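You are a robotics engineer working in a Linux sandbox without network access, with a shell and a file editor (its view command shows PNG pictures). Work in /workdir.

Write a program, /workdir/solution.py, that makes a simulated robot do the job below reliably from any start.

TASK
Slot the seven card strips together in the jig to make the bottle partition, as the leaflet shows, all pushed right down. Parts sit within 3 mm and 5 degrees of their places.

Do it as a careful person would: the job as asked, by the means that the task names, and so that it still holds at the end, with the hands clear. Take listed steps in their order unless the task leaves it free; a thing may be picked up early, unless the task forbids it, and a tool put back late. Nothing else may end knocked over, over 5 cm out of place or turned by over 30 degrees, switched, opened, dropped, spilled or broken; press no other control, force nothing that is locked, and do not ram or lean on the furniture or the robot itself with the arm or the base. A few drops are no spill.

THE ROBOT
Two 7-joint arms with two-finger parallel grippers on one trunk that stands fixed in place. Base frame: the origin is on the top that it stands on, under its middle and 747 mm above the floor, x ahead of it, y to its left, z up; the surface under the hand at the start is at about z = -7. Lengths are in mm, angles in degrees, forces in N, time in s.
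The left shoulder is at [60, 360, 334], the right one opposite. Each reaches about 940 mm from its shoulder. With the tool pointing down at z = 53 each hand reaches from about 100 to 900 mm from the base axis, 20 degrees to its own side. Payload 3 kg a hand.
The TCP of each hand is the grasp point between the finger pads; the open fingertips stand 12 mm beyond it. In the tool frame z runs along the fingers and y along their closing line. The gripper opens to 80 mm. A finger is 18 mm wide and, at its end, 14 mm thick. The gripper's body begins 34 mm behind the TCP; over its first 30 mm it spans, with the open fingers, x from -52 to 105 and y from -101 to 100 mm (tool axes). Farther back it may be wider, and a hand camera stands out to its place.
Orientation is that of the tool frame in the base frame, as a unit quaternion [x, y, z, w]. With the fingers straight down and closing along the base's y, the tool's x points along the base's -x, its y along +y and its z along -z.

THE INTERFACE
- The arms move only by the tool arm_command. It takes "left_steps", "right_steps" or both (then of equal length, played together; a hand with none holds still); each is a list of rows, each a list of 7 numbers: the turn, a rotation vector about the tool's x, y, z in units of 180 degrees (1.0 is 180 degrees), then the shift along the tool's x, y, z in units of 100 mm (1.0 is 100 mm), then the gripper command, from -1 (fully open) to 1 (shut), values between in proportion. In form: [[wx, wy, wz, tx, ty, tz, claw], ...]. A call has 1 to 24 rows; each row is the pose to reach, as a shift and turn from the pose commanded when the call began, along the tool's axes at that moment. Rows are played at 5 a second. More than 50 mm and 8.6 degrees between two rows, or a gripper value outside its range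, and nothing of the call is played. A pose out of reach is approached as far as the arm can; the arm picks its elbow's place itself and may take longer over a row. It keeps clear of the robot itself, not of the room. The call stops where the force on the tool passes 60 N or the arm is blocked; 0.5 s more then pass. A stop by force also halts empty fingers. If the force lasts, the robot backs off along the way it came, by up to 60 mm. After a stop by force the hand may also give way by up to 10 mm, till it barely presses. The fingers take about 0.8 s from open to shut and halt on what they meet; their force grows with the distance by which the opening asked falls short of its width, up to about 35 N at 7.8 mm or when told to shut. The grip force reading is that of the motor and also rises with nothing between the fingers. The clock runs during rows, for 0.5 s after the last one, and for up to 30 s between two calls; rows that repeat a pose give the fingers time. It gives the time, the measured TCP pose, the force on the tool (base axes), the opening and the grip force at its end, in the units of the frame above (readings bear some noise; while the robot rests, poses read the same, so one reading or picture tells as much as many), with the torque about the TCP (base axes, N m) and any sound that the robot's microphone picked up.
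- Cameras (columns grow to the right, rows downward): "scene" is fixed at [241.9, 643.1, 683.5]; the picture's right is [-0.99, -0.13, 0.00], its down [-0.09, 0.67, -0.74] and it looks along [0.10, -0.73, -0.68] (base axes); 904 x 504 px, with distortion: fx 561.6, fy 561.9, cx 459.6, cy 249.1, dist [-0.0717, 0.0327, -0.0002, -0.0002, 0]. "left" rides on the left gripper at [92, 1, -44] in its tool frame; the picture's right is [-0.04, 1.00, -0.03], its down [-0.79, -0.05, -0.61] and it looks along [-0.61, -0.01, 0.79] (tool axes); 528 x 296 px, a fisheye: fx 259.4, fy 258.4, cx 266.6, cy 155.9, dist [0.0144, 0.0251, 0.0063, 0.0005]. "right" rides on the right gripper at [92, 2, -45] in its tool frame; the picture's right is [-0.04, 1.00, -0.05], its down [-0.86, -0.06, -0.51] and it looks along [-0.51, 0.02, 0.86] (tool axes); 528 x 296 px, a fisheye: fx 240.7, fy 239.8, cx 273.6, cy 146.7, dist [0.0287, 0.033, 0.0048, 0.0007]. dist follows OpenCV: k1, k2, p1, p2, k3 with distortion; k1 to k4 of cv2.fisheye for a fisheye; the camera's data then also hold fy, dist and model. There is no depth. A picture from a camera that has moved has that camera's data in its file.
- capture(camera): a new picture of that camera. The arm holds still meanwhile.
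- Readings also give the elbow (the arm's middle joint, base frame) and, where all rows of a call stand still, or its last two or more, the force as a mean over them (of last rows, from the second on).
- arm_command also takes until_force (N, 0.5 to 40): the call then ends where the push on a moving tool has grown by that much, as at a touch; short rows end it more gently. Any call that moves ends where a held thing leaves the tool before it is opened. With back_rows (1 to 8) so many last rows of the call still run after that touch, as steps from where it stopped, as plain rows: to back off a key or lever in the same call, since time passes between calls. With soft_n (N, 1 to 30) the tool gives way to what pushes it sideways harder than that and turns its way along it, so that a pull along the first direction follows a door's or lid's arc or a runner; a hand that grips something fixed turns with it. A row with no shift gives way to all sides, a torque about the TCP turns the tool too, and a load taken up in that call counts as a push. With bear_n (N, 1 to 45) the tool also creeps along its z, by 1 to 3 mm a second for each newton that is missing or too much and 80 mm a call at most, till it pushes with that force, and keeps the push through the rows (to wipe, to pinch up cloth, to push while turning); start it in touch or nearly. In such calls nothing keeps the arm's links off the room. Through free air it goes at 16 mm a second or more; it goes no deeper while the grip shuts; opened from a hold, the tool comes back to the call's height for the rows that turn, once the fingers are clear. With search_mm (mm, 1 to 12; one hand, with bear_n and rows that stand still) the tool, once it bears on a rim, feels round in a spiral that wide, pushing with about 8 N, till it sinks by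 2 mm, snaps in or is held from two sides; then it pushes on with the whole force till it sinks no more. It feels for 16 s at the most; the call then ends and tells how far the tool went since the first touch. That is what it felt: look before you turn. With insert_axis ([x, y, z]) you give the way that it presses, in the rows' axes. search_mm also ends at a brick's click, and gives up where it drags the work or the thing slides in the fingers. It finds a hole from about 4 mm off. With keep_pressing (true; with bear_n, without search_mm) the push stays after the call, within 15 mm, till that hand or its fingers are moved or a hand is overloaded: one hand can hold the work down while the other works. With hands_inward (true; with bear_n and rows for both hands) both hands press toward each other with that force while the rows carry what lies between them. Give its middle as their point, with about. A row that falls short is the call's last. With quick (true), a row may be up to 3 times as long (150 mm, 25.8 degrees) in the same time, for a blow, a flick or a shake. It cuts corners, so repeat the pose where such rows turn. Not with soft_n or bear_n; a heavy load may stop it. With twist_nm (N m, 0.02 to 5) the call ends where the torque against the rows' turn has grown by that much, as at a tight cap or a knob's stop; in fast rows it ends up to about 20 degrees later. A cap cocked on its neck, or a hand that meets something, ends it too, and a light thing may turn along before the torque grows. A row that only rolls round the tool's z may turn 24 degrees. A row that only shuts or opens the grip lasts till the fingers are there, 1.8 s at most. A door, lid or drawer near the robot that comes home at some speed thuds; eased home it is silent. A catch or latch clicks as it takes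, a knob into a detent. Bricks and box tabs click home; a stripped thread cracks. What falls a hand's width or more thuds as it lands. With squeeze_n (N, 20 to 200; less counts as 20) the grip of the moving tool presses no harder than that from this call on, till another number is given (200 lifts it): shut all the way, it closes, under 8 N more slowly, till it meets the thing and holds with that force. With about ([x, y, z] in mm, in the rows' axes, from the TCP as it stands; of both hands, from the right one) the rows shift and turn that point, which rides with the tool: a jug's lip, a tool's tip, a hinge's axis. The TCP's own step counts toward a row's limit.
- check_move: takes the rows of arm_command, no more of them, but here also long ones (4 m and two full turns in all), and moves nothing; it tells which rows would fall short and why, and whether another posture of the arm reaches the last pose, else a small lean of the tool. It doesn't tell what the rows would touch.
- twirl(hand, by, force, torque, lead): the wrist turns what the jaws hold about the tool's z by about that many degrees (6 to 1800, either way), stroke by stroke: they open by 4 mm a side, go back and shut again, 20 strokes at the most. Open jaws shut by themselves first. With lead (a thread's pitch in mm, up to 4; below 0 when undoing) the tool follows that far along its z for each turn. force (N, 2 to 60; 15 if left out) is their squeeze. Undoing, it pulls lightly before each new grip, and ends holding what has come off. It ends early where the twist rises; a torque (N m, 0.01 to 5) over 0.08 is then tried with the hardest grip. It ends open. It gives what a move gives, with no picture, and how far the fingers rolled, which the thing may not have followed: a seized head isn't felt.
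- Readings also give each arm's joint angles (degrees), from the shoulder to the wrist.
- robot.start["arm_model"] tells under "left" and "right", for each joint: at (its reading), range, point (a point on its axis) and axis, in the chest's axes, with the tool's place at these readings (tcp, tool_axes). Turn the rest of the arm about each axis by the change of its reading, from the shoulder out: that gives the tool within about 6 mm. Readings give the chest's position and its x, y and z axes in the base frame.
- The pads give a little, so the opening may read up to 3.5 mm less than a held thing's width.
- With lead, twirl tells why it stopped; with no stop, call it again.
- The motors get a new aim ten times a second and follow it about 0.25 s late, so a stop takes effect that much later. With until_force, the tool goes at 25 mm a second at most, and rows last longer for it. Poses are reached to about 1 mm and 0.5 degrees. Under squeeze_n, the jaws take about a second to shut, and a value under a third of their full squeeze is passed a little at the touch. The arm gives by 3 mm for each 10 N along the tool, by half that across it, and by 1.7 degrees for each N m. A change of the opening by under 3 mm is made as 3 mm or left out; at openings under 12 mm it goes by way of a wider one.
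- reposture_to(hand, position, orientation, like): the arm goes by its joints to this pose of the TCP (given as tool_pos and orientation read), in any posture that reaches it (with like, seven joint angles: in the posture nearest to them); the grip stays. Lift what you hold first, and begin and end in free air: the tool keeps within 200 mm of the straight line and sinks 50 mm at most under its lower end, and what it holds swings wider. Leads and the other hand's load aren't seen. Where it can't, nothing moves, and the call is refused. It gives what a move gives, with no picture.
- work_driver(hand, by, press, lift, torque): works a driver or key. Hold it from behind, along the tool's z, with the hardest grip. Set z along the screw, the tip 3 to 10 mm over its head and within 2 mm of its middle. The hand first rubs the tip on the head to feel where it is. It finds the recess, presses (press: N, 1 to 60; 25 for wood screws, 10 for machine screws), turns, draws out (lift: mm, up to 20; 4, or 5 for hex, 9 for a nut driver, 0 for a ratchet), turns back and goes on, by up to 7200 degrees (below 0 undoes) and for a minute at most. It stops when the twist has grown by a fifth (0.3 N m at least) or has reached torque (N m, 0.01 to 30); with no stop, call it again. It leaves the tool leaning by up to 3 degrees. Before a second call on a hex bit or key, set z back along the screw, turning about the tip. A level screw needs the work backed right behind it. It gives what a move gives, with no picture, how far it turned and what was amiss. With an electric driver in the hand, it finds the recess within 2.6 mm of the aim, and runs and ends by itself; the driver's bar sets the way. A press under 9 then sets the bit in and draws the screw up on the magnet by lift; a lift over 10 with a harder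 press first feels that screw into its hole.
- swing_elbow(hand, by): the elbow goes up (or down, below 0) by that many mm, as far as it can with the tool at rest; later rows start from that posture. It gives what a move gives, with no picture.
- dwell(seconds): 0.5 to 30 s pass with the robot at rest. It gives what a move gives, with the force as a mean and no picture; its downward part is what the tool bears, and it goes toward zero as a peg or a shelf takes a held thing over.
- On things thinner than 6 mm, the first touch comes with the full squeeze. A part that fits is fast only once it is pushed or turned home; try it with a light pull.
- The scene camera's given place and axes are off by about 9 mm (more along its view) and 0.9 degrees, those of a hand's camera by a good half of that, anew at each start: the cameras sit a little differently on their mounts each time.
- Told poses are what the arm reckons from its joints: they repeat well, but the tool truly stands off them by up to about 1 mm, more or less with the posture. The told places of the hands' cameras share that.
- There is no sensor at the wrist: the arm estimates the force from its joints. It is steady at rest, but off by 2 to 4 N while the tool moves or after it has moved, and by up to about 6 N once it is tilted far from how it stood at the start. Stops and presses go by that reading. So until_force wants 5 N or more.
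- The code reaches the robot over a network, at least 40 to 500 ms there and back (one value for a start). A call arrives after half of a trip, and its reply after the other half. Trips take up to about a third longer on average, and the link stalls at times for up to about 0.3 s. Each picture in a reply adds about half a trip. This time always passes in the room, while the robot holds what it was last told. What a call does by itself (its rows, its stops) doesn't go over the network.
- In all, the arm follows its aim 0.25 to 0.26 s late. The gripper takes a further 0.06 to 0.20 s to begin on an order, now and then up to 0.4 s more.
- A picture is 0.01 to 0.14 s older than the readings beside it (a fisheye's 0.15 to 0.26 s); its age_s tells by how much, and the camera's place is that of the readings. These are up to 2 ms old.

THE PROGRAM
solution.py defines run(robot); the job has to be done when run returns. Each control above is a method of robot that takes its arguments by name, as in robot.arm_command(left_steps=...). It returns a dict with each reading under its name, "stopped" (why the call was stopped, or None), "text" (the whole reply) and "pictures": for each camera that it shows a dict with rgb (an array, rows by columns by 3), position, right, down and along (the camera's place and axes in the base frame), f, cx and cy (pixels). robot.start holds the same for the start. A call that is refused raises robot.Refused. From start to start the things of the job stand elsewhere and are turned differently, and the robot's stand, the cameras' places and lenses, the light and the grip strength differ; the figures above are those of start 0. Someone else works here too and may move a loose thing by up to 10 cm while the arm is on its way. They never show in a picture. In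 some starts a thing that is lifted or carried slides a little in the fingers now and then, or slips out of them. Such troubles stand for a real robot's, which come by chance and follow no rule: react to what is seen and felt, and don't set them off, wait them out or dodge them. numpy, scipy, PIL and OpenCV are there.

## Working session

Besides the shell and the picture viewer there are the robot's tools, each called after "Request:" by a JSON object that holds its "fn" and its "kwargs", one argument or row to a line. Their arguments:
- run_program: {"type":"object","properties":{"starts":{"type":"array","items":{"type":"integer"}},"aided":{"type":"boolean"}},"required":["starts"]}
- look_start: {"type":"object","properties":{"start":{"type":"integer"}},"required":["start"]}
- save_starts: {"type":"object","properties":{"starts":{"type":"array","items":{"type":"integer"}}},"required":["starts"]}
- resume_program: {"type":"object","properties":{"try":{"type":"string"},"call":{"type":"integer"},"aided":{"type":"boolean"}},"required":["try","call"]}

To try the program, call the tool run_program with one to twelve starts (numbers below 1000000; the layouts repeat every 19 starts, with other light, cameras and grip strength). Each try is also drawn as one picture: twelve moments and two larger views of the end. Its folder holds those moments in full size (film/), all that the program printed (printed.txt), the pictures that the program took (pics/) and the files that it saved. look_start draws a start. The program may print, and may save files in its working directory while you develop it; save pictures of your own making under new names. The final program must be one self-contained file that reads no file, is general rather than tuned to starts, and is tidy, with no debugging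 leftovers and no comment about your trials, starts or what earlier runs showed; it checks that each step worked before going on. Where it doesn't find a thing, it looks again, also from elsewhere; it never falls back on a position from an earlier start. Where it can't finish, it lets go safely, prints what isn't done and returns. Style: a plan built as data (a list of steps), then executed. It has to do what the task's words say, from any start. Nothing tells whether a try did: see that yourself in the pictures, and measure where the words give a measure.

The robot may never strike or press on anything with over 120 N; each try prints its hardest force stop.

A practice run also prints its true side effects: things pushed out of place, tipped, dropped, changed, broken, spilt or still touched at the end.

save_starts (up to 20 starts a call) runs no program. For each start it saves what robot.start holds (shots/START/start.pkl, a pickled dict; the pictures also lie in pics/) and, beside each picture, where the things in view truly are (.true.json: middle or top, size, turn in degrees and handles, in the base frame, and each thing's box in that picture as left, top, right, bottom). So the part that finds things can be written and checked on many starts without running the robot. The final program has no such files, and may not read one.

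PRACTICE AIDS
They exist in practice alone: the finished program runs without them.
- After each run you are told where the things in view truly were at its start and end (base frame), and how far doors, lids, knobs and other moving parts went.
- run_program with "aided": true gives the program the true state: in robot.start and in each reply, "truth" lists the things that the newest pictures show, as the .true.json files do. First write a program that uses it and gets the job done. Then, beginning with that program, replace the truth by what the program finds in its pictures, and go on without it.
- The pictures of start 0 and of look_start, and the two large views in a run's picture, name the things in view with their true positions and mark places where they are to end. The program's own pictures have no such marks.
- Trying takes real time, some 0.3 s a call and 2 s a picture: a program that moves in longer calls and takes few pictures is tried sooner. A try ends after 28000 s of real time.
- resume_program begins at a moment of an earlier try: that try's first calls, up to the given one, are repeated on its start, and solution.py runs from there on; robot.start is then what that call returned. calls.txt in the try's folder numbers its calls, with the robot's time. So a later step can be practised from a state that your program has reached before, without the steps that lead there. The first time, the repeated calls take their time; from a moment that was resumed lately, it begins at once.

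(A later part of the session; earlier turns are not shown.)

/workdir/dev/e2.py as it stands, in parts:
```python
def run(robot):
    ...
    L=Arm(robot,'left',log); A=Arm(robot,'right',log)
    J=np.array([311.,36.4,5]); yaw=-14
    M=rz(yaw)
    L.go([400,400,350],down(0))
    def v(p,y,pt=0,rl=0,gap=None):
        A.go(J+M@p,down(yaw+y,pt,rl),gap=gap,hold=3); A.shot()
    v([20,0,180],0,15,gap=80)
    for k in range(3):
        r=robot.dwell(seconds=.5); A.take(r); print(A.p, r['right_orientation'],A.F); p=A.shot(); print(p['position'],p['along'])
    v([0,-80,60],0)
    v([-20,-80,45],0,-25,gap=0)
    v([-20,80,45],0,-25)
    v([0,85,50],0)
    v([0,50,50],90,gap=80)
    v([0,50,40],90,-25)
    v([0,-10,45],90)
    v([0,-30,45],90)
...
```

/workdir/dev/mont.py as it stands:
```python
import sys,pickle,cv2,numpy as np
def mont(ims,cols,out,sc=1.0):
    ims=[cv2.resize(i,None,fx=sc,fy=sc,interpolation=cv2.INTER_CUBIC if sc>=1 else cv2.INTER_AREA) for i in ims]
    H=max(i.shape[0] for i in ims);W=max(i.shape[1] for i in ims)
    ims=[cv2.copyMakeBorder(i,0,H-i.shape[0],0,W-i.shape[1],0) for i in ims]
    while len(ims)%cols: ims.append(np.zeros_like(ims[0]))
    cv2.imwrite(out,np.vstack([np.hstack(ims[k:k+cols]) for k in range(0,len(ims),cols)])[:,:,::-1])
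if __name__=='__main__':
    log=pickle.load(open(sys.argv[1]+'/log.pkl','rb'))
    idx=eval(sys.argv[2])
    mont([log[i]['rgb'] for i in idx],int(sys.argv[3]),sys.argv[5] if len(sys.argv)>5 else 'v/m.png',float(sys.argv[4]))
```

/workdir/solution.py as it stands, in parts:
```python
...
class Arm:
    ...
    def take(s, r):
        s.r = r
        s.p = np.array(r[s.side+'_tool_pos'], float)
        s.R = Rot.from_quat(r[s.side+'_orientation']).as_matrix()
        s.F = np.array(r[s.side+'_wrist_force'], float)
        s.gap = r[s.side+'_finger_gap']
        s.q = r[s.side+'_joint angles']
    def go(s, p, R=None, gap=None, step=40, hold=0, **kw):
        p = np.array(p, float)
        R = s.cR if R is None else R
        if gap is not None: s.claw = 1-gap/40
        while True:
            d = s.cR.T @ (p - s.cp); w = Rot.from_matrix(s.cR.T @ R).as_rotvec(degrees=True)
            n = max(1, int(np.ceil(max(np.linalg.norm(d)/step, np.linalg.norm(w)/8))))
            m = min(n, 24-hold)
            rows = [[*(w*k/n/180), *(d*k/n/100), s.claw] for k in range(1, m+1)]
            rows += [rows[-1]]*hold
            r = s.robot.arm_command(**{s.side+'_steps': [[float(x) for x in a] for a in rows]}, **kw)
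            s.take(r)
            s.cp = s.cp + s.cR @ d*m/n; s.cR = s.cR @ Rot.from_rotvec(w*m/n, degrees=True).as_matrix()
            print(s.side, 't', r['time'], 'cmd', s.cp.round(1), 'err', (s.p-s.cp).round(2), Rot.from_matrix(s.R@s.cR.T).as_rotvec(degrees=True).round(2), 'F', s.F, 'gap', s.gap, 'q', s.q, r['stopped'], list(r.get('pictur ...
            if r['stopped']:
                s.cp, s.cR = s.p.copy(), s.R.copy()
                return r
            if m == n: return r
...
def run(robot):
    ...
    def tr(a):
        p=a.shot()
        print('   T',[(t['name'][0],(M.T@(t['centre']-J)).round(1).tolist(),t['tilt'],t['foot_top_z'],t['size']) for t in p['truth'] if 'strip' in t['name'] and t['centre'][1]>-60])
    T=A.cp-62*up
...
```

```bash
cd /workdir; R=$(ls -d runs/* | tail -1); echo $R; sed -e 's/ None \[\]//' -e 's/  */ /g' -e 's/ q \[[^]]*\]//' -e 's/\] \[[^]]*\] F/] F/' -e 's/\.0,/,/g' -e 's/\.0]/]/g' $R/printed.txt | cut -c1-320;  python3 dev/mont.py $R "[-4,-3,-2,-1]" 2 1.8 v/m1.png
```

```text
runs/006_start0
 T [('l', [-38.2, 0.4, 28], 0, [5, 61], [174, 2, 56]), ('l', [-0.1, 0.6, 28], 0, [5, 61], [174, 2, 56]), ('l', [38.2, -0.2, 28], 0, [5, 61], [174, 2, 56]), ('s', [-0.6, 19, 90], 0, [67, 123], [136, 2, 56])]
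right t 78.5 cmd [295.6 59.7 113.6] err [-0.2 -0.3 0.6] F [ 1.3 -0.7 -2.3] gap 1.2
[0.24, 0.21, 0.01]
 T [('l', [-38.2, 0.4, 28], 0, [5, 61], [174, 2, 56]), ('l', [-0.1, 0.6, 28], 0, [5, 61], [174, 2, 56]), ('l', [38.2, -0.2, 28], 0, [5, 61], [174, 2, 56]), ('s', [-0.6, 19, 86], 0, [63, 119], [136, 2, 56])]
right t 79.6 cmd [295.6 59.7 110.6] err [ 0. -0.6 0.3] F [ 1.1 -0.3 -1.7] gap 1.2
[0.16, 0.17, -0.05]
right t 80.6 cmd [295.6 59.7 107.6] err [ 0.1 -0.3 0.9] F [ 1.2 -0.7 -2. ] gap 1.2
[0.18, 0.19, -0.07]
 T [('l', [-38.2, 0.4, 28], 0, [5, 61], [174, 2, 56]), ('l', [-0.1, 0.6, 28], 0, [5, 61], [174, 2, 56]), ('l', [38.2, -0.2, 28], 0, [5, 61], [174, 2, 56]), ('s', [-0.6, 19, 81], 0, [58, 114], [136, 2, 56])]
right t 81.7 cmd [295.6 59.7 104.6] err [-0.3 -0.2 0.3] F [ 1. -0.2 -1.3] gap 1.2
[0.07, 0.27, -0.07]
right t 82.7 cmd [295.6 59.7 101.6] err [ 0.5 -0.2 1. ] F [ 2. -0.5 -0.8] gap 1.2
[0, 0.18, -0.09]
 T [('l', [-38.2, 0.4, 28], 0, [5, 61], [174, 2, 56]), ('l', [-0.1, 0.6, 28], 0, [5, 61], [174, 2, 56]), ('l', [38.2, -0.2, 28], 0, [5, 61], [174, 2, 56]), ('s', [0.4, 19.3, 75], 0, [52, 108], [136, 2, 56])]
right t 83.9 cmd [295.6 59.7 98.6] err [ 0.5 -0.4 1. ] F [ 2.4 -0.5 0.9] gap 1.2
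[0.03, -0.12, -0.22]
right t 84.9 cmd [295.6 59.7 95.6] err [ 0.5 -0.5 2.1] F [ 1.8 -0.9 2.2] gap 1.2
[0.04, -0.14, -0.2]
 T [('l', [-37, -0.4, 28], 3, [5, 61], [174, 2, 56]), ('l', [-0.1, 0.6, 28], 0, [5, 61], [174, 2, 56]), ('l', [38.2, -0.2, 28], 0, [5, 61], [174, 2, 56]), ('s', [0.4, 19.3, 70], 0, [47, 103], [136, 2, 56])]
right t 86.0 cmd [295.6 59.7 92.6] err [ 0.4 -0.4 1.8] F [ 1.9 -0.4 2.3] gap 1.2
[0, -0.27, -0.14]
right t 87.0 cmd [295.6 59.7 89.6] err [ 0.3 -0.3 1.4] F [ 1.8 -0.4 2.3] gap 1.2
[0.02, -0.18, -0.15]
 T [('l', [-37, -0.4, 28], 3, [5, 61], [174, 2, 56]), ('l', [-0.1, 0.6, 28], 0, [5, 61], [174, 2, 56]), ('l', [38.2, -0.2, 28], 0, [5, 61], [174, 2, 56]), ('s', [0.4, 19.3, 63], 1, [40, 97], [136, 2, 56])]
right t 88.1 cmd [295.6 59.7 86.6] err [ 0.3 -0.4 1.4] F [ 1. -1.1 2.2] gap 1.2
[0.17, -0.23, -0.12]
right t 89.1 cmd [295.6 59.7 83.6] err [ 0.5 -0.5 1.4] F [ 1.1 -0.3 2.3] gap 1.2
[0.19, -0.18, -0.1]
 T [('l', [-37, -0.4, 28], 3, [5, 61], [174, 2, 56]), ('l', [-0.1, 0.6, 28], 0, [5, 61], [174, 2, 56]), ('l', [38.2, -0.2, 28], 0, [5, 61], [174, 2, 56]), ('s', [0.4, 19.3, 57], 1, [34, 91], [136, 2, 56])]
right t 90.2 cmd [295.6 59.7 80.6] err [ 0.2 -0.4 1.3] F [2. 0.2 2.1] gap 1.2
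[0.2, -0.17, -0.09]
right t 91.2 cmd [295.6 59.7 77.6] err [-0.1 -0.4 1.4] F [ 2.2 -0.1 3.3] gap 1.2
[0.25, -0.08, -0.1]
 T [('l', [-37, -0.4, 28], 3, [5, 61], [174, 2, 56]), ('l', [-0.1, 0.6, 28], 0, [5, 61], [174, 2, 56]), ('l', [38.2, -0.2, 28], 0, [5, 61], [174, 2, 56]), ('s', [0.4, 19.3, 51], 0, [28, 85], [136, 2, 56])]
right t 92.3 cmd [295.6 59.7 74.6] err [ 0.5 -0.1 4. ] F [ 2.3 -1.7 9.5] gap 1.2
[0.25, -0.01, -0.16]
right t 93.3 cmd [295.6 59.7 71.6] err [ 0.6 -0.1 1.8] F [ 2.9 -0.8 3.3] gap 1.2
[0.21, -0.18, -0.01]
 T [('l', [-37, -0.4, 28], 4, [5, 61], [174, 2, 56]), ('l', [0.1, -0.4, 28], 0, [5, 61], [174, 2, 56]), ('l', [38.2, -0.2, 28], 0, [5, 61], [174, 2, 56]), ('s', [0.4, 19.3, 46], 0, [23, 79], [136, 2, 56])]
right t 94.5 cmd [295.6 59.7 68.6] err [ 0.7 -0.4 1.6] F [ 1.5 -0.4 3.1] gap 1.2
[0.1, -0.14, 0.02]
right t 95.5 cmd [295.6 59.7 65.6] err [ 0.6 -0.3 3. ] F [ 2.4 -1.3 5.3] gap 1.2
[0.07, -0.22, 0.07]
 T [('l', [-37, -0.4, 28], 4, [5, 61], [174, 2, 56]), ('l', [0.1, -0.4, 28], 0, [5, 61], [174, 2, 56]), ('l', [38.2, -0.2, 28], 0, [5, 61], [174, 2, 56]), ('s', [0.4, 19.3, 41], 0, [18, 74], [136, 2, 56])]
right t 96.6 cmd [295.6 59.7 62.6] err [ 0.5 -0.4 3.1] F [ 3. -1.1 6.3] gap 1.2
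[0.16, 0.01, -0.05]
right t 97.6 cmd [295.6 59.7 59.6] err [ 0.6 -0.2 4. ] F [ 2.4 -1.4 7.6] gap 1.2
[0.11, -0.05, -0.04]
 T [('l', [-37, -0.4, 28], 4, [5, 61], [174, 2, 56]), ('l', [0.1, -0.4, 28], 0, [5, 61], [174, 2, 56]), ('l', [38.2, -0.2, 28], 0, [5, 61], [174, 2, 56]), ('s', [0.4, 19.3, 36], 0, [13, 69], [136, 2, 56])]
right t 98.7 cmd [295.6 59.7 56.6] err [0.9 0.1 5.4] F [ 1.8 -2.3 12.3] gap 1.2
[0.06, 0.07, -0.09]
right t 99.7 cmd [295.6 59.7 53.6] err [0.7 0.2 7. ] F [ 1. -4.5 18.1] gap 1.2
[0.06, 0.2, -0.07]
 T [('l', [-37, -0.4, 28], 3, [5, 61], [174, 2, 56]), ('l', [-0.1, 0.6, 28], 0, [5, 61], [174, 2, 56]), ('l', [38.2, -0.2, 28], 0, [5, 61], [174, 2, 56]), ('s', [0.4, 19.3, 33], 0, [9, 66], [136, 2, 56])]
right t 100.8 cmd [295.6 59.7 50.6] err [0.7 0.2 7. ] F [ 1. -4.7 17.7] gap 1.2
[0.1, 0.22, -0.06]
right t 101.8 cmd [295.6 59.7 47.6] err [0.4 0.4 8. ] F [-0.1 -6.6 20.6] gap 1.2
[0.14, 0.14, -0.13]
 T [('l', [-37, -0.4, 28], 3, [5, 61], [174, 2, 56]), ('l', [-0.1, 0.6, 28], 0, [5, 61], [174, 2, 56]), ('l', [38.2, -0.2, 28], 0, [5, 61], [174, 2, 56]), ('s', [0.4, 19.3, 28], 0, [5, 61], [136, 2, 56])]
right t 103.0 cmd [295.6 59.7 44.6] err [ 0.3 0.4 10.8] F [-3.8 -5.2 23.7] gap 1.2
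[-0.07, -0.67, -0.2]
right t 103.8 cmd [295.6 59.7 55.6] err [-0.1 -0.5 -0.1] F [ 1.5 0.8 -0.3] gap 1.2
right t 105.2 cmd [295.6 59.7 55.6] err [-0.1 -0.5 -0.2] F [-0.1 0. -0.9] gap 14.4
right t 106.2 cmd [295.6 59.7 105.6] err [ 0. -1. 0.2] F [-0.7 -0.7 -0.8] gap 14.4
 T [('l', [-37, -0.4, 28], 2, [5, 61], [174, 2, 56]), ('l', [0.1, -0.4, 28], 0, [5, 61], [174, 2, 56]), ('l', [38.2, -0.2, 28], 0, [5, 61], [174, 2, 56]), ('s', [0.6, 18.3, 28], 0, [5, 61], [136, 2, 56])]
right t 109.7 cmd [315.8 55.8 100. ] err [-0.04 -0.61 0.4 ] F [-0.1 0.6 -0.8] gap 80.0
 T [('l', [-37, -0.4, 28], 2, [5, 61], [174, 2, 56]), ('l', [0.1, -0.4, 28], 0, [5, 61], [174, 2, 56]), ('l', [38.2, -0.2, 28], 0, [5, 61], [174, 2, 56]), ('s', [0.6, 18.3, 28], 0, [5, 61], [136, 2, 56])]
right t 111.5 cmd [279. 65. 90.] err [-0.17 0.4 0.5 ] F [-1.2 0.5 -2.1] gap 80.0
 T [('l', [-37, -0.4, 28], 2, [5, 61], [174, 2, 56]), ('l', [0.1, -0.4, 28], 0, [5, 61], [174, 2, 56]), ('l', [38.2, -0.2, 28], 0, [5, 61], [174, 2, 56]), ('s', [0.6, 18.3, 28], 0, [5, 61], [136, 2, 56])]
right t 113.2 cmd [293.5 123.2 90. ] err [ 0.22 -0.92 -0.1 ] F [ 1.6 0.6 -1.4] gap 80.0
 T [('l', [-37, -0.4, 28], 2, [5, 61], [174, 2, 56]), ('l', [0.1, -0.4, 28], 0, [5, 61], [174, 2, 56]), ('l', [38.2, -0.2, 28], 0, [5, 61], [174, 2, 56]), ('s', [0.6, 18.3, 28], 0, [5, 61], [136, 2, 56])]
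 
```

View /workdir/v/m1.png

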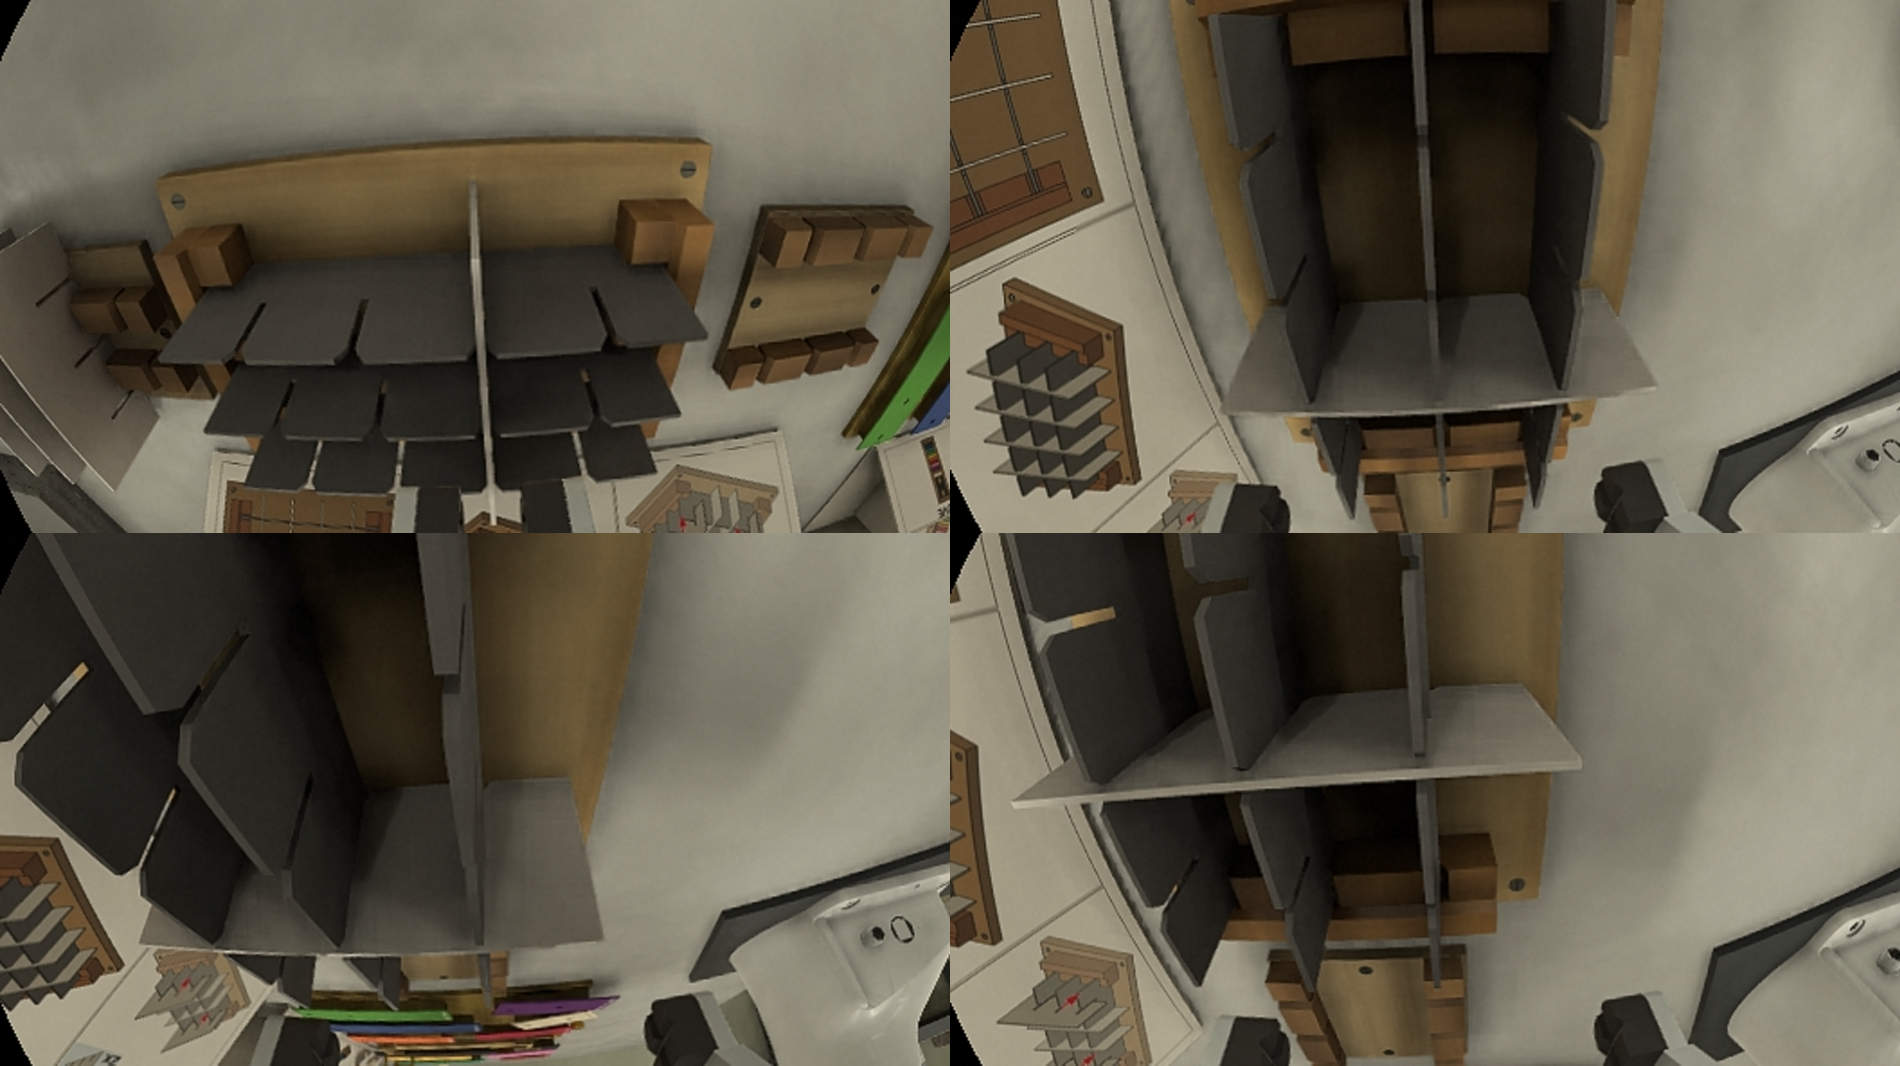

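```bash
cd /workdir; python3 -c "
import pickle,cv2,numpy as np,sys
sys.path.insert(0,'dev')
from mont import mont
a=pickle.load(open('runs/006_start0/log.pkl','rb'));b=pickle.load(open('runs/004_start0/log.pkl','rb'))
g=lambda i:(255*(i/255.)**0.6).astype(np.uint8)
mont([g(a[-2]['rgb'][:,200:310]),g(a[-1]['rgb'][:,210:320]),g(b[0]['rgb'][:,255:415]),g(b[11]['rgb'][:,220:330]),g(b[8]['rgb'][:,220:330])],5,'v/m1.png',2.4)
"
```

```text
(no output)
```

View /workdir/v/m1.png

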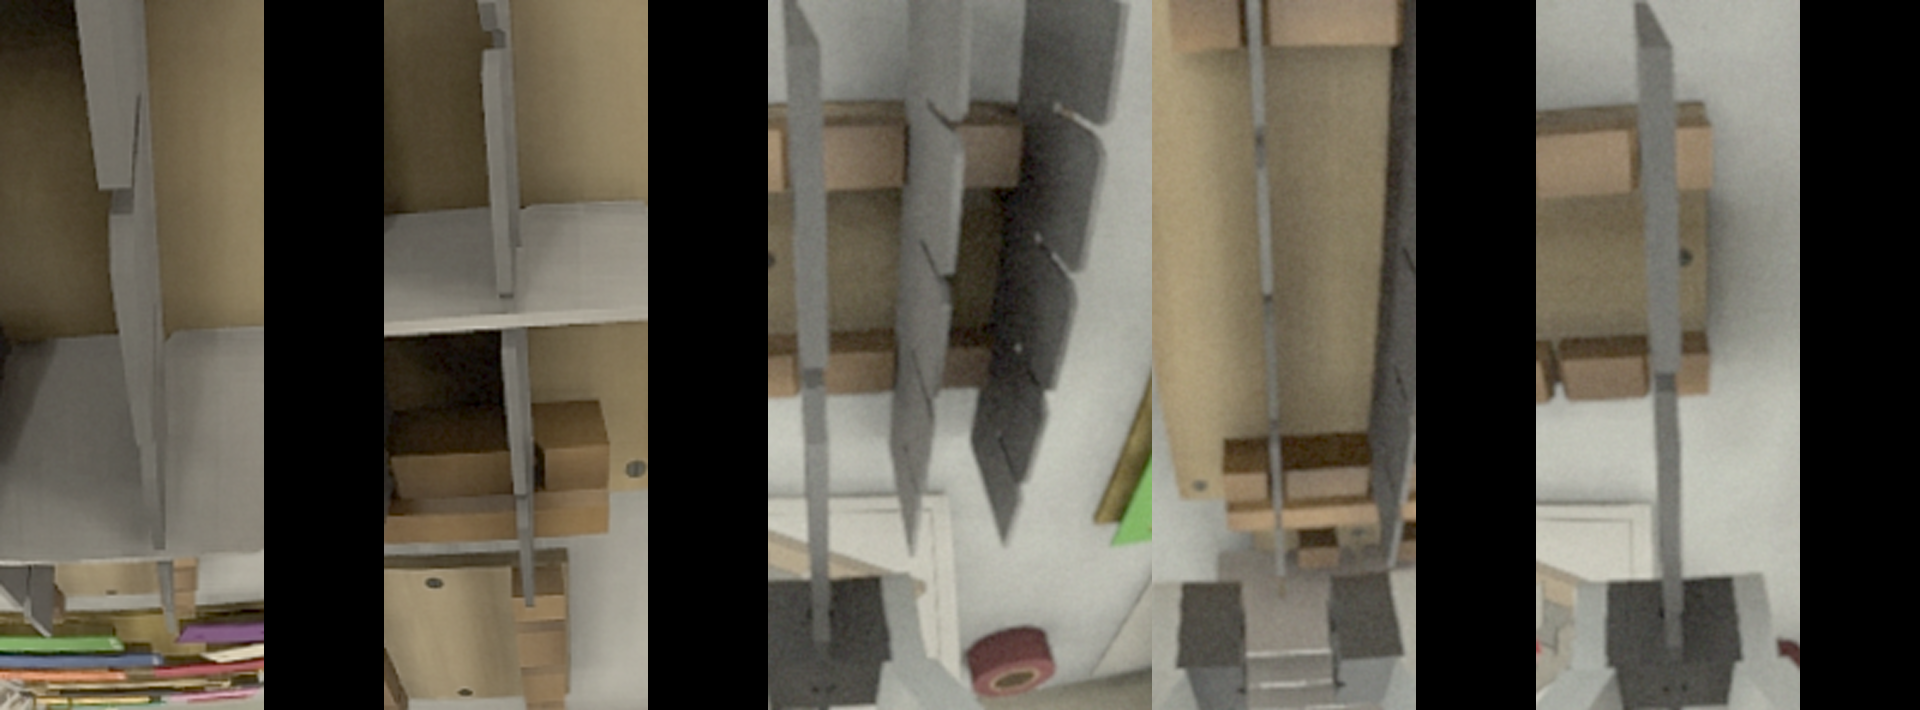

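```bash
cd /workdir; mkdir -p src; cat > src/00_head.py <<'EOF'
"""Slot seven card strips together in a jig to make a bottle partition."""
import itertools
from dataclasses import dataclass, replace

import cv2
import numpy as np
from scipy.ndimage import gaussian_filter1d
from scipy.spatial.transform import Rotation

UP = np.array([0.0, 0.0, 1.0])


class Trouble(Exception):
    """A step did not work out."""


def turn(axes, degrees):
    return Rotation.from_euler(axes, degrees, degrees=True).as_matrix()


def spin(vector):
    return Rotation.from_rotvec(vector, degrees=True).as_matrix()


def spin_of(matrix):
    return Rotation.from_matrix(matrix).as_rotvec(degrees=True)


def wrap(degrees):
    return (degrees + 180.0) % 360.0 - 180.0


def norm(vectors):
    return np.linalg.norm(vectors, axis=-1)

EOF
cat > src/10_arm.py <<'EOF'

# ---------------------------------------------------------------- the arms

FINGERS_DOWN = np.diag([-1.0, 1.0, -1.0])
FINGERTIP = 12.0                 # beyond the TCP
WRIST_BACK, WRIST_ASIDE = 207.0, 88.0
EASY_SPAN = (245.0, 670.0)       # shoulder to wrist, well within the elbow's range
FULL_SPAN = (195.0, 705.0)
ROLL_MIDDLE, ROLL_PLAY = -45.0, 140.0    # the last joint's range, less a margin
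CRUISE_Z = 350.0                 # above all that stands on the table


@dataclass(frozen=True)
class Pose:
    """A tool pose. The heading runs from the hand's camera to its fingers; pitch lifts the camera."""
    at: np.ndarray
    heading: float
    pitch: float = 0.0
    bank: float = 0.0

    @classmethod
    def of(cls, at, axes):
        heading, pitch, bank = Rotation.from_matrix(axes @ FINGERS_DOWN).as_euler("ZYX", degrees=True)
        return cls(np.array(at, float), heading, pitch, bank)

    @property
    def axes(self):
        return turn("ZYX", [self.heading, self.pitch, self.bank]) @ FINGERS_DOWN

    def shifted(self, by):
        return replace(self, at=self.at + by)

    def raised(self, by):
        return self.shifted(by * UP)

    def at_height(self, z):
        return self.raised(z - self.at[2])


class Arm:
    """One arm: its readings, its reach and its moves."""

    def __init__(self, robot, side):
        self.robot, self.side = robot, side
        self.sign = 1.0 if side == "left" else -1.0
        start = robot.start
        self.shoulder = np.add(start["chest position"], start["arm_model"][side]["point"][0])
        self.read(start)
        self.aim = self.pose
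        self.opening = self.gap
        picture = start["pictures"][side]
        self.lens = {key: value for key, value in picture.items() if key != "rgb"}
        self.eye_at = self.pose.axes.T @ (picture["position"] - self.pose.at)
        self.eye_axes = self.pose.axes.T @ np.column_stack([picture[k] for k in ("right", "down", "along")])
        self.mount = np.zeros(6)

    def read(self, reply):
        def own(name):
            return reply[f"{self.side}_{name}"]
        self.pose = Pose.of(own("tool_pos"), Rotation.from_quat(own("orientation")).as_matrix())
        self.force = np.array(own("wrist_force"), float)
        self.gap = own("finger_gap")
        self.joints = own("joint angles")
        self.elbow = np.array(own("elbow"), float)

    def wrist_offset(self, pose):
        return pose.at - WRIST_BACK * pose.axes[:, 2] - self.shoulder

    def span(self, pose):
        """Distance from shoulder to wrist with the elbow up."""
        offset, axis = self.wrist_offset(pose), pose.axes[:, 2]
        along = offset @ axis
        return np.hypot(along, norm(offset - along * axis) - WRIST_ASIDE)

    def bearing(self, pose):
        offset = self.wrist_offset(pose)
        return np.degrees(np.arctan2(offset[1], offset[0]))

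    def roll(self, pose):
        """How far the last joint stands from the middle of its range."""
        return wrap(self.sign * (pose.heading - self.bearing(pose)) - ROLL_MIDDLE)

    def strain(self, pose):
        """0 for an easy pose, 1 at the edge of the reach, more beyond it."""
        span = self.span(pose)
        return max(0.0, (EASY_SPAN[0] - span) / (EASY_SPAN[0] - FULL_SPAN[0]),
                   (span - EASY_SPAN[1]) / (FULL_SPAN[1] - EASY_SPAN[1]),
                   (abs(self.roll(pose)) - ROLL_PLAY) / 15.0 + 1.0)

    def within(self, pose, low=EASY_SPAN[0], high=EASY_SPAN[1]):
        """The pose, moved toward or away from the shoulder till the span is within the limits."""
        for _ in range(6):
            span = self.span(pose)
            pose = pose.shifted(turn("z", self.bearing(pose))[:, 0] * (np.clip(span, low, high) - span))
        return pose

    def play(self, poses, **options):
        """Go through the poses. Returns why the arm stopped early, or None."""
        for first in range(0, len(poses), 20):
            part, origin, axes = poses[first:first + 20], self.aim, self.aim.axes
            rows = [[*map(float, spin_of(axes.T @ pose.axes) / 180.0),
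                     *map(float, axes.T @ (pose.at - origin.at) / 100.0),
                     float(np.clip(1.0 - self.opening / 40.0, -1.0, 1.0))] for pose in part]
            reply = self.robot.arm_command(**{f"{self.side}_steps": rows}, **options)
            self.read(reply)
            self.aim = part[-1]
            if reply["stopped"]:
                way = self.aim.at - origin.at
                got = np.clip((self.pose.at - origin.at) @ way / max(way @ way, 1e-6), 0.0, 1.0)
                self.aim = replace(self.pose, at=origin.at + got * way)
            self.follow_readings(bool(reply["stopped"]))
            if reply["stopped"]:
                return reply["stopped"]
        return None

    def follow_readings(self, stopped):
        """Keep the reckoned aim near the readings, unless a load holds the arm off its aim."""
        if norm(self.force) > 4.0 and not stopped:
            return
        miss = self.pose.at - self.aim.at
        twist = spin_of(self.pose.axes @ self.aim.axes.T)
        share = 1.0 if norm(miss) > 3.0 or norm(twist) > 1.5 else 0.25
        self.aim = Pose.of(self.aim.at + share * miss, spin(share * twist) @ self.aim.axes)

    def path(self, goal, step):
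        """Poses along a line to the goal, turning the way the wrist can and skirting the shoulder."""
        origin = self.aim
        swing = self.sign * (self.roll(goal) - self.roll(origin)) + wrap(self.bearing(goal) - self.bearing(origin))
        angles = np.array([swing, goal.pitch - origin.pitch, goal.bank - origin.bank])
        count = int(max(norm(goal.at - origin.at) / step, norm(angles) / 7.0)) + 1
        nearest = min(EASY_SPAN[0], self.span(origin) - 3.0, self.span(goal) - 3.0)
        begin = np.array([origin.heading, origin.pitch, origin.bank])
        poses = [Pose(origin.at + (goal.at - origin.at) * k, *(begin + angles * k))
                 for k in np.arange(1, count + 1) / count]
        if norm((goal.at - origin.at)[:2]) < 30.0:
            return poses
        return [self.within(pose, nearest, np.inf) for pose in poses]

    def go(self, goal, step=30.0):
        """Move through free air, and make sure of the arrival."""
        for _ in range(3):
            stopped = self.play(self.path(goal, step) + [goal])
            if stopped:
                raise Trouble(f"the {self.side} arm was {stopped}")
            if norm(self.pose.at - goal.at) < 2.5 and norm(spin_of(self.pose.axes @ goal.axes.T)) < 1.5:
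                return
        raise Trouble(f"the {self.side} arm does not reach {goal.at.round()}")

    def feel(self, goal, force, step=4.0):
        """Move slowly toward the goal. True if the force ended the move."""
        return bool(self.play(self.path(goal, step), until_force=force))

    def set_jaws(self, opening):
        self.opening = opening
        self.play([self.aim] * 3)

    def lift_elbow(self):
        """Bring the elbow back up if it has wandered to the side."""
        across = turn("z", self.bearing(self.pose))[:, 1]
        if abs((self.elbow - self.shoulder) @ across) > 90.0:
            self.read(self.robot.swing_elbow(hand=self.side, by=200.0))

    def rest_pose(self):
        bearing = self.sign * 35.0
        return Pose(self.shoulder + turn("z", bearing)[:, 0] * 400.0, 0.0).at_height(CRUISE_Z)

    def park(self):
        rest = self.rest_pose()
        if norm(self.aim.at - rest.at) > 10.0:
            if self.aim.at[2] < CRUISE_Z - 10.0:
                self.go(self.within(self.aim.at_height(CRUISE_Z)), 45.0)
            self.go(rest, 40.0)

EOF
cat > dev/hook.py <<'EOF'

import pickle as _pickle, time as _time, traceback as _tb
class _Spy:
    def __init__(s, robot):
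        s._r = robot; s.start = robot.start; s.Refused = robot.Refused; s.log = []; s.lines = []; s.last = robot.start; s.tag = ''; s.n = 0
    def __getattr__(s, name):
        f = getattr(s._r, name)
        def call(**kw):
            r = f(**kw); s.n += 1
            if name == 'capture':
                c = kw['camera']; p = dict(r['pictures'][c]); p['side'] = c; p['tag'] = s.tag; p['n'] = s.n
                p['truth'] = r.get('truth'); p['read'] = {k: v for k, v in s.last.items() if k.startswith(('left_', 'right_'))}
                p['png'] = cv2.imencode('.png', p.pop('rgb'))[1]
                s.log.append(p); s.lines.append(f'{s.n} capture {c} #{len(s.log)-1} {s.tag}')
            elif name == 'check_move':
                s.lines.append(f"{s.n} check {r['text'][:300]}")
            else:
                s.last = r
                for side in ('left', 'right'):
                    if side+'_steps' in kw or kw.get('hand') == side:
                        o = {k: v for k, v in kw.items() if not k.endswith('_steps')}
                        extra = [l for l in r['text'].split('\n') if not l.startswith(('left', 'right', 'time', 'chest', 'stopped', 'truth'))]
                        P = Pose.of(r[side+'_tool_pos'], Rotation.from_quat(r[side+'_orientation']).as_matrix())
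                        s.lines.append(f"{s.n} t{r['time']} {name[:3]} {side[0]} {r[side+'_tool_pos']} h{P.heading:.1f} p{P.pitch:.1f} b{P.bank:.1f} F{r[side+'_wrist_force']} g{r[side+'_finger_gap']} q{[round(x) for x in r[side+'_joint angles']]} {o or ''} {(r['stopped'] or '')[:110]} {extra or ''}")
            return r
        return call
_run = run
def run(robot):
    spy = _Spy(robot); t0 = _time.time(); c0 = _time.process_time()
    globals()['_spy'] = spy
    try:
        _run(spy)
    except Exception:
        print(_tb.format_exc()[-900:])
    finally:
        _pickle.dump({'log': spy.log, 'truth': robot.start.get('truth')}, open('log.pkl', 'wb'))
        open('trace.txt', 'w').write('\n'.join(spy.lines)+'\n')
        print('real %.0f cpu %.0f' % (_time.time()-t0, _time.process_time()-c0))
def note(*a):
    _spy.lines.append('   # '+' '.join(str(x) for x in a))
EOF
cat > dev/aided1.py <<'EOF'

def run(robot):
    arms = [Arm(robot, 'left'), Arm(robot, 'right')]
    for a in arms: a.park()
    robot.tag = 'scene'
    T = [t for t in robot.capture(camera='scene')['truth'] if 'strip' in t['name']]
    C = np.array([t['centre'] for t in T])
    assert len(T) == 7, T
    yaw = np.median([(t['yaw']+90) % 180-90 for t in T]); M = turn('z', yaw)
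    q = C @ M; o = np.argsort(q[:, 1]); T = [T[i] for i in o]; q = q[o]; C = C[o]
    s = np.mean([t['size'][0]/(174 if 'long' in t['name'] else 136) for t in T])
    xr, xl = np.median(q[:4, 0]), np.median(q[4:, 0])
    J = M @ [(xr+xl)/2, (q[:4, 1].sum()+205*4+q[4:, 1].sum()-600)/7, q[:, 2].mean()-28*s+4*s]
    note('jig', J.round(1), yaw, round(s, 3))
    H, P = 56*s, 38*s
    def shot(a, tag):
        robot.tag = tag
        return [t for t in robot.capture(camera=a.side)['truth'] if 'strip' in t['name']]
    def view(a, target, heading, pitch, dist, bank=0.):
        p = Pose(np.zeros(3), heading, pitch, bank)
        look = p.axes @ turn('y', -27) @ UP
        return a.within(p.shifted(target - dist*look - p.axes @ a.eye_at))
    def arrive(a, p):
        if a.aim.at[2] > 330: a.go(a.within(p.at_height(CRUISE_Z)), 40)
        a.go(p)
    for a in arms:
        for dh, pt, bk in ((0, 25, 0), (-45, 0, 0), (-90, 30, 0), (-135, 10, 0), (-90, -5, 0), (0, -5, 0), (45, 20, 0)):
            p = view(a, J, yaw+a.sign*dh, pt, 250 if pt == 25 else 215, bk)
            if a.strain(p) > 1: continue
            arrive(a, p); shot(a, 'jig')
        a.park()
    todo = [('long', x, 0) for x in (P, 0, -P)] + [('short', 0, y*P) for y in (.5, -.5, 1.5, -1.5)]
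    left = list(range(7)); cur = None; seen = set()
    for kind, x, y in todo:
        best = None
        for i in left:
            if kind not in T[i]['name']: continue
            for a, h0, h1, g, pt in itertools.product(arms, (0, 180), (90, -90) if kind == 'long' else (0, 180), (0, P, -P) if kind == 'long' else (-P/2, P/2), (0, 10, 20, -8)):
                p0 = Pose(C[i]+turn('z', yaw+h0) @ [g, 0, H/2-5], yaw+h0, pt)
                p1 = Pose(J+M @ [x, y, 0]+turn('z', yaw+h1) @ [g, 0, H-5], yaw+h1, pt)
                st = max(a.strain(p.raised(z)) for p in (p0, p1) for z in (0, 80))
                cost = 10*st+100*(st > 1)+abs(pt)/10+abs(g)/30+(g > 0)*.3+(h0 == 180)+(h1 == 180)+.3*(a is not cur)+a.span(p0)/1000
                if best is None or cost < best[0]: best = (cost, i, a, p0, p1, g, st)
        cost, i, a, p0, p1, g, st = best; left.remove(i)
        note('plan', kind, i, a.side, round(p0.heading-yaw), round(p1.heading-yaw), round(g), p0.pitch, 'strain', round(st, 2))
        if cur is not a and cur: cur.park()
        cur = a; a.opening = 80 if (a.side, i > 3) not in seen else 16
        if (a.side, i > 3) not in seen:
            seen.add((a.side, i > 3))
            rc = J+M @ [0, 200 if i > 3 else -205, 30]
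            for dh, pt in ((-90, 15), (-45, 15), (0, 25)):
                p = view(a, rc, yaw+a.sign*dh, pt, 200)
                if a.strain(p) <= 1: arrive(a, p); shot(a, 'rack%d' % (i > 3))
        a.opening = 16
        arrive(a, p0.raised(80)); a.lift_elbow(); shot(a, f'hover{i}')
        def inhand(tag):
            ts = shot(a, tag)
            t = min(ts, key=lambda t: norm(t['centre']-a.pose.at))
            d = turn('z', a.pose.heading).T @ (t['centre']-a.pose.at)+[g, 0, H/2-5]
            note('inhand', tag, d.round(1), 'tilt', t['tilt'], 'yaw', round((t['yaw']-a.pose.heading+90) % 180-90, 1), t['foot_top_z'], 'gap', a.gap)
            if norm(d) > 2.5 or t['tilt'] > 1: print('SLIP', kind, i, g, tag, d.round(1), t['tilt'])
        a.go(p0.raised(25)); a.feel(p0, 10); a.set_jaws(0); inhand('gripped')
        a.go(p0.raised(80), 15); inhand('lifted')
        a.go(p1.raised(76)); a.lift_elbow()
        a.go(p1.raised(30 if kind == 'long' else H+6)); inhand('over')
        a.feel(p1.raised(-10), 10 if kind == 'long' else 28)
        note('end height', (a.pose.at-p1.at).round(1)); 
        if (a.pose.at-p1.at)[2] > 2: print('HIGH', kind, i, (a.pose.at-p1.at).round(1))
        a.set_jaws(14); a.go(p1.raised(76)); shot(a, 'placed')
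    a.opening = 80
    for dh in (0, -45):
        a.go(view(a, J+30*UP, yaw+a.sign*dh, 10, 200)); ts = shot(a, 'final')
    print([((M.T @ (t['centre']-J))[2]-H/2).round(1).item() for t in ts])
    a.park()
EOF
cat src/00_head.py src/10_arm.py dev/aided1.py dev/hook.py > solution.py
```

```text
(no output)
```

Request:
{"fn": "run_program", "kwargs": {
  "starts": [1,5,18],
  "aided": true
}}

```text
start 1: the program ran to its end; ended at 167 s after 120 calls; force stops 0; side effects: none; picture: runs/007_start1/film.png
truly, at the start (base frame, mm): long strip middle [299.0, 264.0, 27.0], turned 3.0 degrees; long strip middle [305.0, 233.0, 27.0], turned 4.0 degrees; long strip middle [303.0, 201.0, 27.0], turned 3.0 degrees; short strip middle [321.0, -125.0, 27.0], turned 3.0 degrees; short strip middle [323.0, -156.0, 27.0], turned 3.0 degrees; short strip middle [324.0, -188.0, 27.0], turned 3.0 degrees; short strip middle [326.0, -219.0, 27.0], turned 3.0 degrees; leaflet middle [577.0, 38.0, 128.0], turned -80.0 degrees; spine cloth roll middle [573.0, 334.0, 7.0], turned -130.0 degrees; cut board pile middle [551.0, -345.0, 13.0], turned -29.0 degrees; green swatch middle [373.0, 366.0, 13.0], turned -73.0 degrees; spine cloth roll middle [388.0, -280.0, 7.0], turned -91.0 degrees; blue swatch middle [351.0, 452.0, 13.0], turned -78.0 degrees; purple swatch middle [212.0, 369.0, 13.0], turned -87.0 degrees; orange swatch middle [364.0, 526.0, 13.0], turned -82.0 degrees; leaflet middle [558.0, 627.0, 128.0], turned -87.0 degrees
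truly, at the end (base frame, mm): long strip middle [277.0, 31.0, 31.0], turned 93.0 degrees; long strip middle [312.0, 33.0, 31.0], turned 93.0 degrees; long strip middle [347.0, 35.0, 31.0], turned 93.0 degrees; short strip middle [311.0, 51.0, 31.0], turned 3.0 degrees; short strip middle [399.0, -149.0, 25.0], turned 3.0 degrees; short strip middle [324.0, -188.0, 27.0], turned 3.0 degrees; short strip middle [326.0, -219.0, 27.0], turned 3.0 degrees; spine cloth roll middle [388.0, -280.0, 7.0], turned -91.0 degrees; leaflet middle [577.0, 38.0, 128.0], turned -80.0 degrees; cut board pile middle [551.0, -345.0, 13.0], turned -29.0 degrees; leaflet middle [558.0, 627.0, 128.0], turned -87.0 degrees; orange swatch middle [364.0, 526.0, 13.0], turned -82.0 degrees; blue swatch middle [351.0, 452.0, 13.0], turned -78.0 degrees; red swatch middle [214.0, 521.0, 13.0], turned -87.0 degrees; green swatch middle [373.0, 366.0, 13.0], turned -73.0 degrees; cream swatch middle [196.0, 444.0, 13.0], turned -87.0 degrees
SLIP short 3 -17.64010431758911 lifted [ -3.1  -0.3 -14.9] 9
SLIP short 3 -17.64010431758911 over [ -2.4  -0.1 -14.3] 8
HIGH short 3 [-0.8  0.9 11.6]
Traceback (most recent call last):
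  File "solution.py", line 314, in run
    _run(spy)
    ~~~~^^^^^
  File "solution.py", line 271, in run
    a.go(p0.raised(80), 15); inhand('lifted')
    ~~~~^^^^^^^^^^^^^^^^^^^
  File "solution.py", line 179, in go
    raise Trouble(f"the {self.side} arm was {stopped}")
<run_path>.Trouble: the right arm was stopped in row 7 (right hand): the held thing left the tool; the commanded pose is now the measured one

real 114 cpu 1

start 5: the program ran to its end; ended at 280 s after 179 calls; force stops 0; side effects: none; picture: runs/007_start5/film.png
truly, at the start (base frame, mm): long strip middle [303.0, -166.0, 28.0], turned 13.0 degrees; long strip middle [305.0, -201.0, 28.0], turned 13.0 degrees; long strip middle [318.0, -232.0, 28.0], turned 13.0 degrees; short strip middle [392.0, -544.0, 28.0], turned 13.0 degrees; short strip middle [399.0, -577.0, 28.0], turned 13.0 degrees; short strip middle [407.0, -610.0, 28.0], turned 13.0 degrees; short strip middle [415.0, -642.0, 28.0], turned 13.0 degrees; leaflet middle [595.0, -411.0, 131.0], turned -79.0 degrees; spine cloth roll middle [506.0, -112.0, 5.0], turned -117.0 degrees; spine cloth roll middle [488.0, -736.0, 5.0], turned -126.0 degrees; green swatch middle [351.0, -52.0, 11.0], turned -66.0 degrees; leaflet middle [494.0, 235.0, 131.0], turned -77.0 degrees; blue swatch middle [331.0, 29.0, 11.0], turned -77.0 degrees; orange swatch middle [335.0, 108.0, 11.0], turned -77.0 degrees; cut board pile middle [713.0, -741.0, 11.0], turned 5.0 degrees
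truly, at the end (base frame, mm): long strip middle [394.0, -385.0, 32.0], turned -77.0 degrees; long strip middle [320.0, -402.0, 32.0], turned 103.0 degrees; long strip middle [357.0, -394.0, 32.0], turned -77.0 degrees; short strip middle [352.0, -369.0, 61.0], turned 13.0 degrees; short strip middle [361.0, -412.0, 33.0], turned 13.0 degrees; short strip middle [345.0, -339.0, 52.0], turned 13.0 degrees; short strip middle [369.0, -449.0, 32.0], turned 13.0 degrees; leaflet middle [595.0, -411.0, 131.0], turned -79.0 degrees; spine cloth roll middle [488.0, -736.0, 5.0], turned -126.0 degrees
HIGH long 4 [ 0.   0.3 18.8]
HIGH long 5 [-0.1 -0.6 20.5]
HIGH short 3 [ 1.8  0.4 33.7]
HIGH short 1 [ 0.5  0.5 20.1]
[0.0, 0.0, 0.0, 29.0, 1.0, 20.0, 0.0]
real 229 cpu 1

start 18: the program ran to its end; ended at 268 s after 168 calls; force stops 0; side effects: none; picture: runs/007_start18/film.png
truly, at the start (base frame, mm): long strip middle [210.0, -219.0, 24.0], turned -13.0 degrees; long strip middle [237.0, -129.0, 24.0], turned 167.0 degrees; long strip middle [230.0, -160.0, 24.0], turned -13.0 degrees; short strip middle [317.0, 220.0, 24.0], turned 167.0 degrees; short strip middle [310.0, 189.0, 24.0], turned -13.0 degrees; short strip middle [223.0, -191.0, 24.0], turned -13.0 degrees; short strip middle [324.0, 251.0, 24.0], turned -13.0 degrees; spine cloth roll middle [585.0, 287.0, 3.0], turned -122.0 degrees; green swatch middle [429.0, 339.0, 9.0], turned -103.0 degrees; blue swatch middle [423.0, 416.0, 9.0], turned -104.0 degrees; leaflet middle [502.0, -9.0, 118.0], turned -95.0 degrees; leaflet middle [673.0, 528.0, 118.0], turned -103.0 degrees; orange swatch middle [467.0, 499.0, 9.0], turned -120.0 degrees; cut board pile middle [454.0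, -371.0, 47.0], turned 29.0 degrees; spine cloth roll middle [318.0, -323.0, 3.0], turned -150.0 degrees; purple swatch middle [269.0, 375.0, 9.0], turned -103.0 degrees
truly, at the end (base frame, mm): long strip middle [238.0, 31.0, 33.0], turned -103.0 degrees; long strip middle [308.0, 15.0, 34.0], turned 77.0 degrees; long strip middle [273.0, 23.0, 32.0], turned -103.0 degrees; short strip middle [281.0, 55.0, 70.0], turned 167.0 degrees; short strip middle [264.0, -17.0, 58.0], turned -13.0 degrees; short strip middle [277.0, 40.0, 49.0], turned -14.0 degrees; short strip middle [245.0, -90.0, 19.0], turned -13.0 degrees; red swatch middle [336.0, 521.0, 9.0], turned -105.0 degrees; orange swatch middle [467.0, 499.0, 9.0], turned -120.0 degrees; title cover middle [325.0, 697.0, 10.0], turned -103.0 degrees; cut board pile middle [454.0, -371.0, 47.0], turned 29.0 degrees; blue swatch middle [423.0, 416.0, 9.0], turned -104.0 degrees; binding nut middle [241.0, 567.0, -4.0], turned 103.0 degrees; cream swatch middle [255.0, 468.0, 9.0], turned -127.0 degrees; leaflet middle [673.0, 528.0, 118.0], turned -103.0 degrees; purple swatch middle [269.0, 375.0, 9.0], turned -103.0 degrees
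HIGH short 1 [ 0.4 -0.6 23.1]
HIGH short 4 [ 1.1  0.2 44.6]
HIGH short 5 [ 0.6 -0.1 44.9]
HIGH short 6 [ 0.4 -0.  57.3]
[5.3, 6.3, 4.3, 42.3, 30.3, 21.3, -8.7]
real 184 cpu 1
```

```bash
cd /workdir; for R in $(ls -d runs/* | tail -3); do echo $R; grep -E "# (plan|jig|end)" $R/trace.txt | tr -s ' ' | paste -sd' '; done
```

```text
runs/007_start1
 # jig [312.3 32.8 4.7] 3.0 0.928  # plan long 4 right 0 90 0 0 strain 0.0  # end height [-0.3 0.6 0.2]  # plan long 5 right 0 90 0 0 strain 0.0  # end height [-0.4 0.9 0.9]  # plan long 6 right 0 90 0 0 strain 0.0  # end height [-0.2 0.1 0.5]  # plan short 3 right 0 0 -18 0 strain 0.0  # end height [-0.8 0.9 11.6]  # plan short 2 right 0 0 18 0 strain 0.0
runs/007_start18
 # jig [272.3 24.9 1.6] -13.0 0.935  # plan long 3 left 0 -90 0 0 strain 0.0  # end height [-0.1 -0.2 0.7]  # plan long 2 left 0 -90 0 0 strain 0.0  # end height [ 0.1 -0.2 0.7]  # plan long 0 left 0 -90 0 0 strain 0.0  # end height [ 0.2 0.2 -0. ]  # plan short 1 left 0 0 -18 0 strain 0.0  # end height [ 0.4 -0.6 23.1]  # plan short 4 right 0 0 -18 0 strain 0.01  # end height [ 1.1 0.2 44.6]  # plan short 5 right 0 0 18 0 strain 0.0  # end height [ 0.6 -0.1 44.9]  # plan short 6 right 0 0 18 0 strain 0.0  # end height [ 0.4 -0. 57.3]
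runs/007_start5
 # jig [ 356.3 -393.8 4.2] 13.0 0.993  # plan long 6 right 0 -90 0 10 strain 0.0  # end height [-0.2 0.3 -0.5]  # plan long 4 right 0 -90 0 20 strain 0.05  # end height [ 0. 0.3 18.8]  # plan long 5 left 180 -90 -38 -8 strain 0.0  # end height [-0.1 -0.6 20.5]  # plan short 3 right 0 0 19 10 strain 0.0  # end height [ 1.8 0.4 33.7]  # plan short 2 right 0 0 19 10 strain 0.0  # end height [0.1 0.1 0.8]  # plan short 1 right 0 0 19 10 strain 0.0  # end height [ 0.5 0.5 20.1]  # plan short 0 right 0 0 19 0 strain 0.0  # end height [ 0.1 0.1 -1.2]
```

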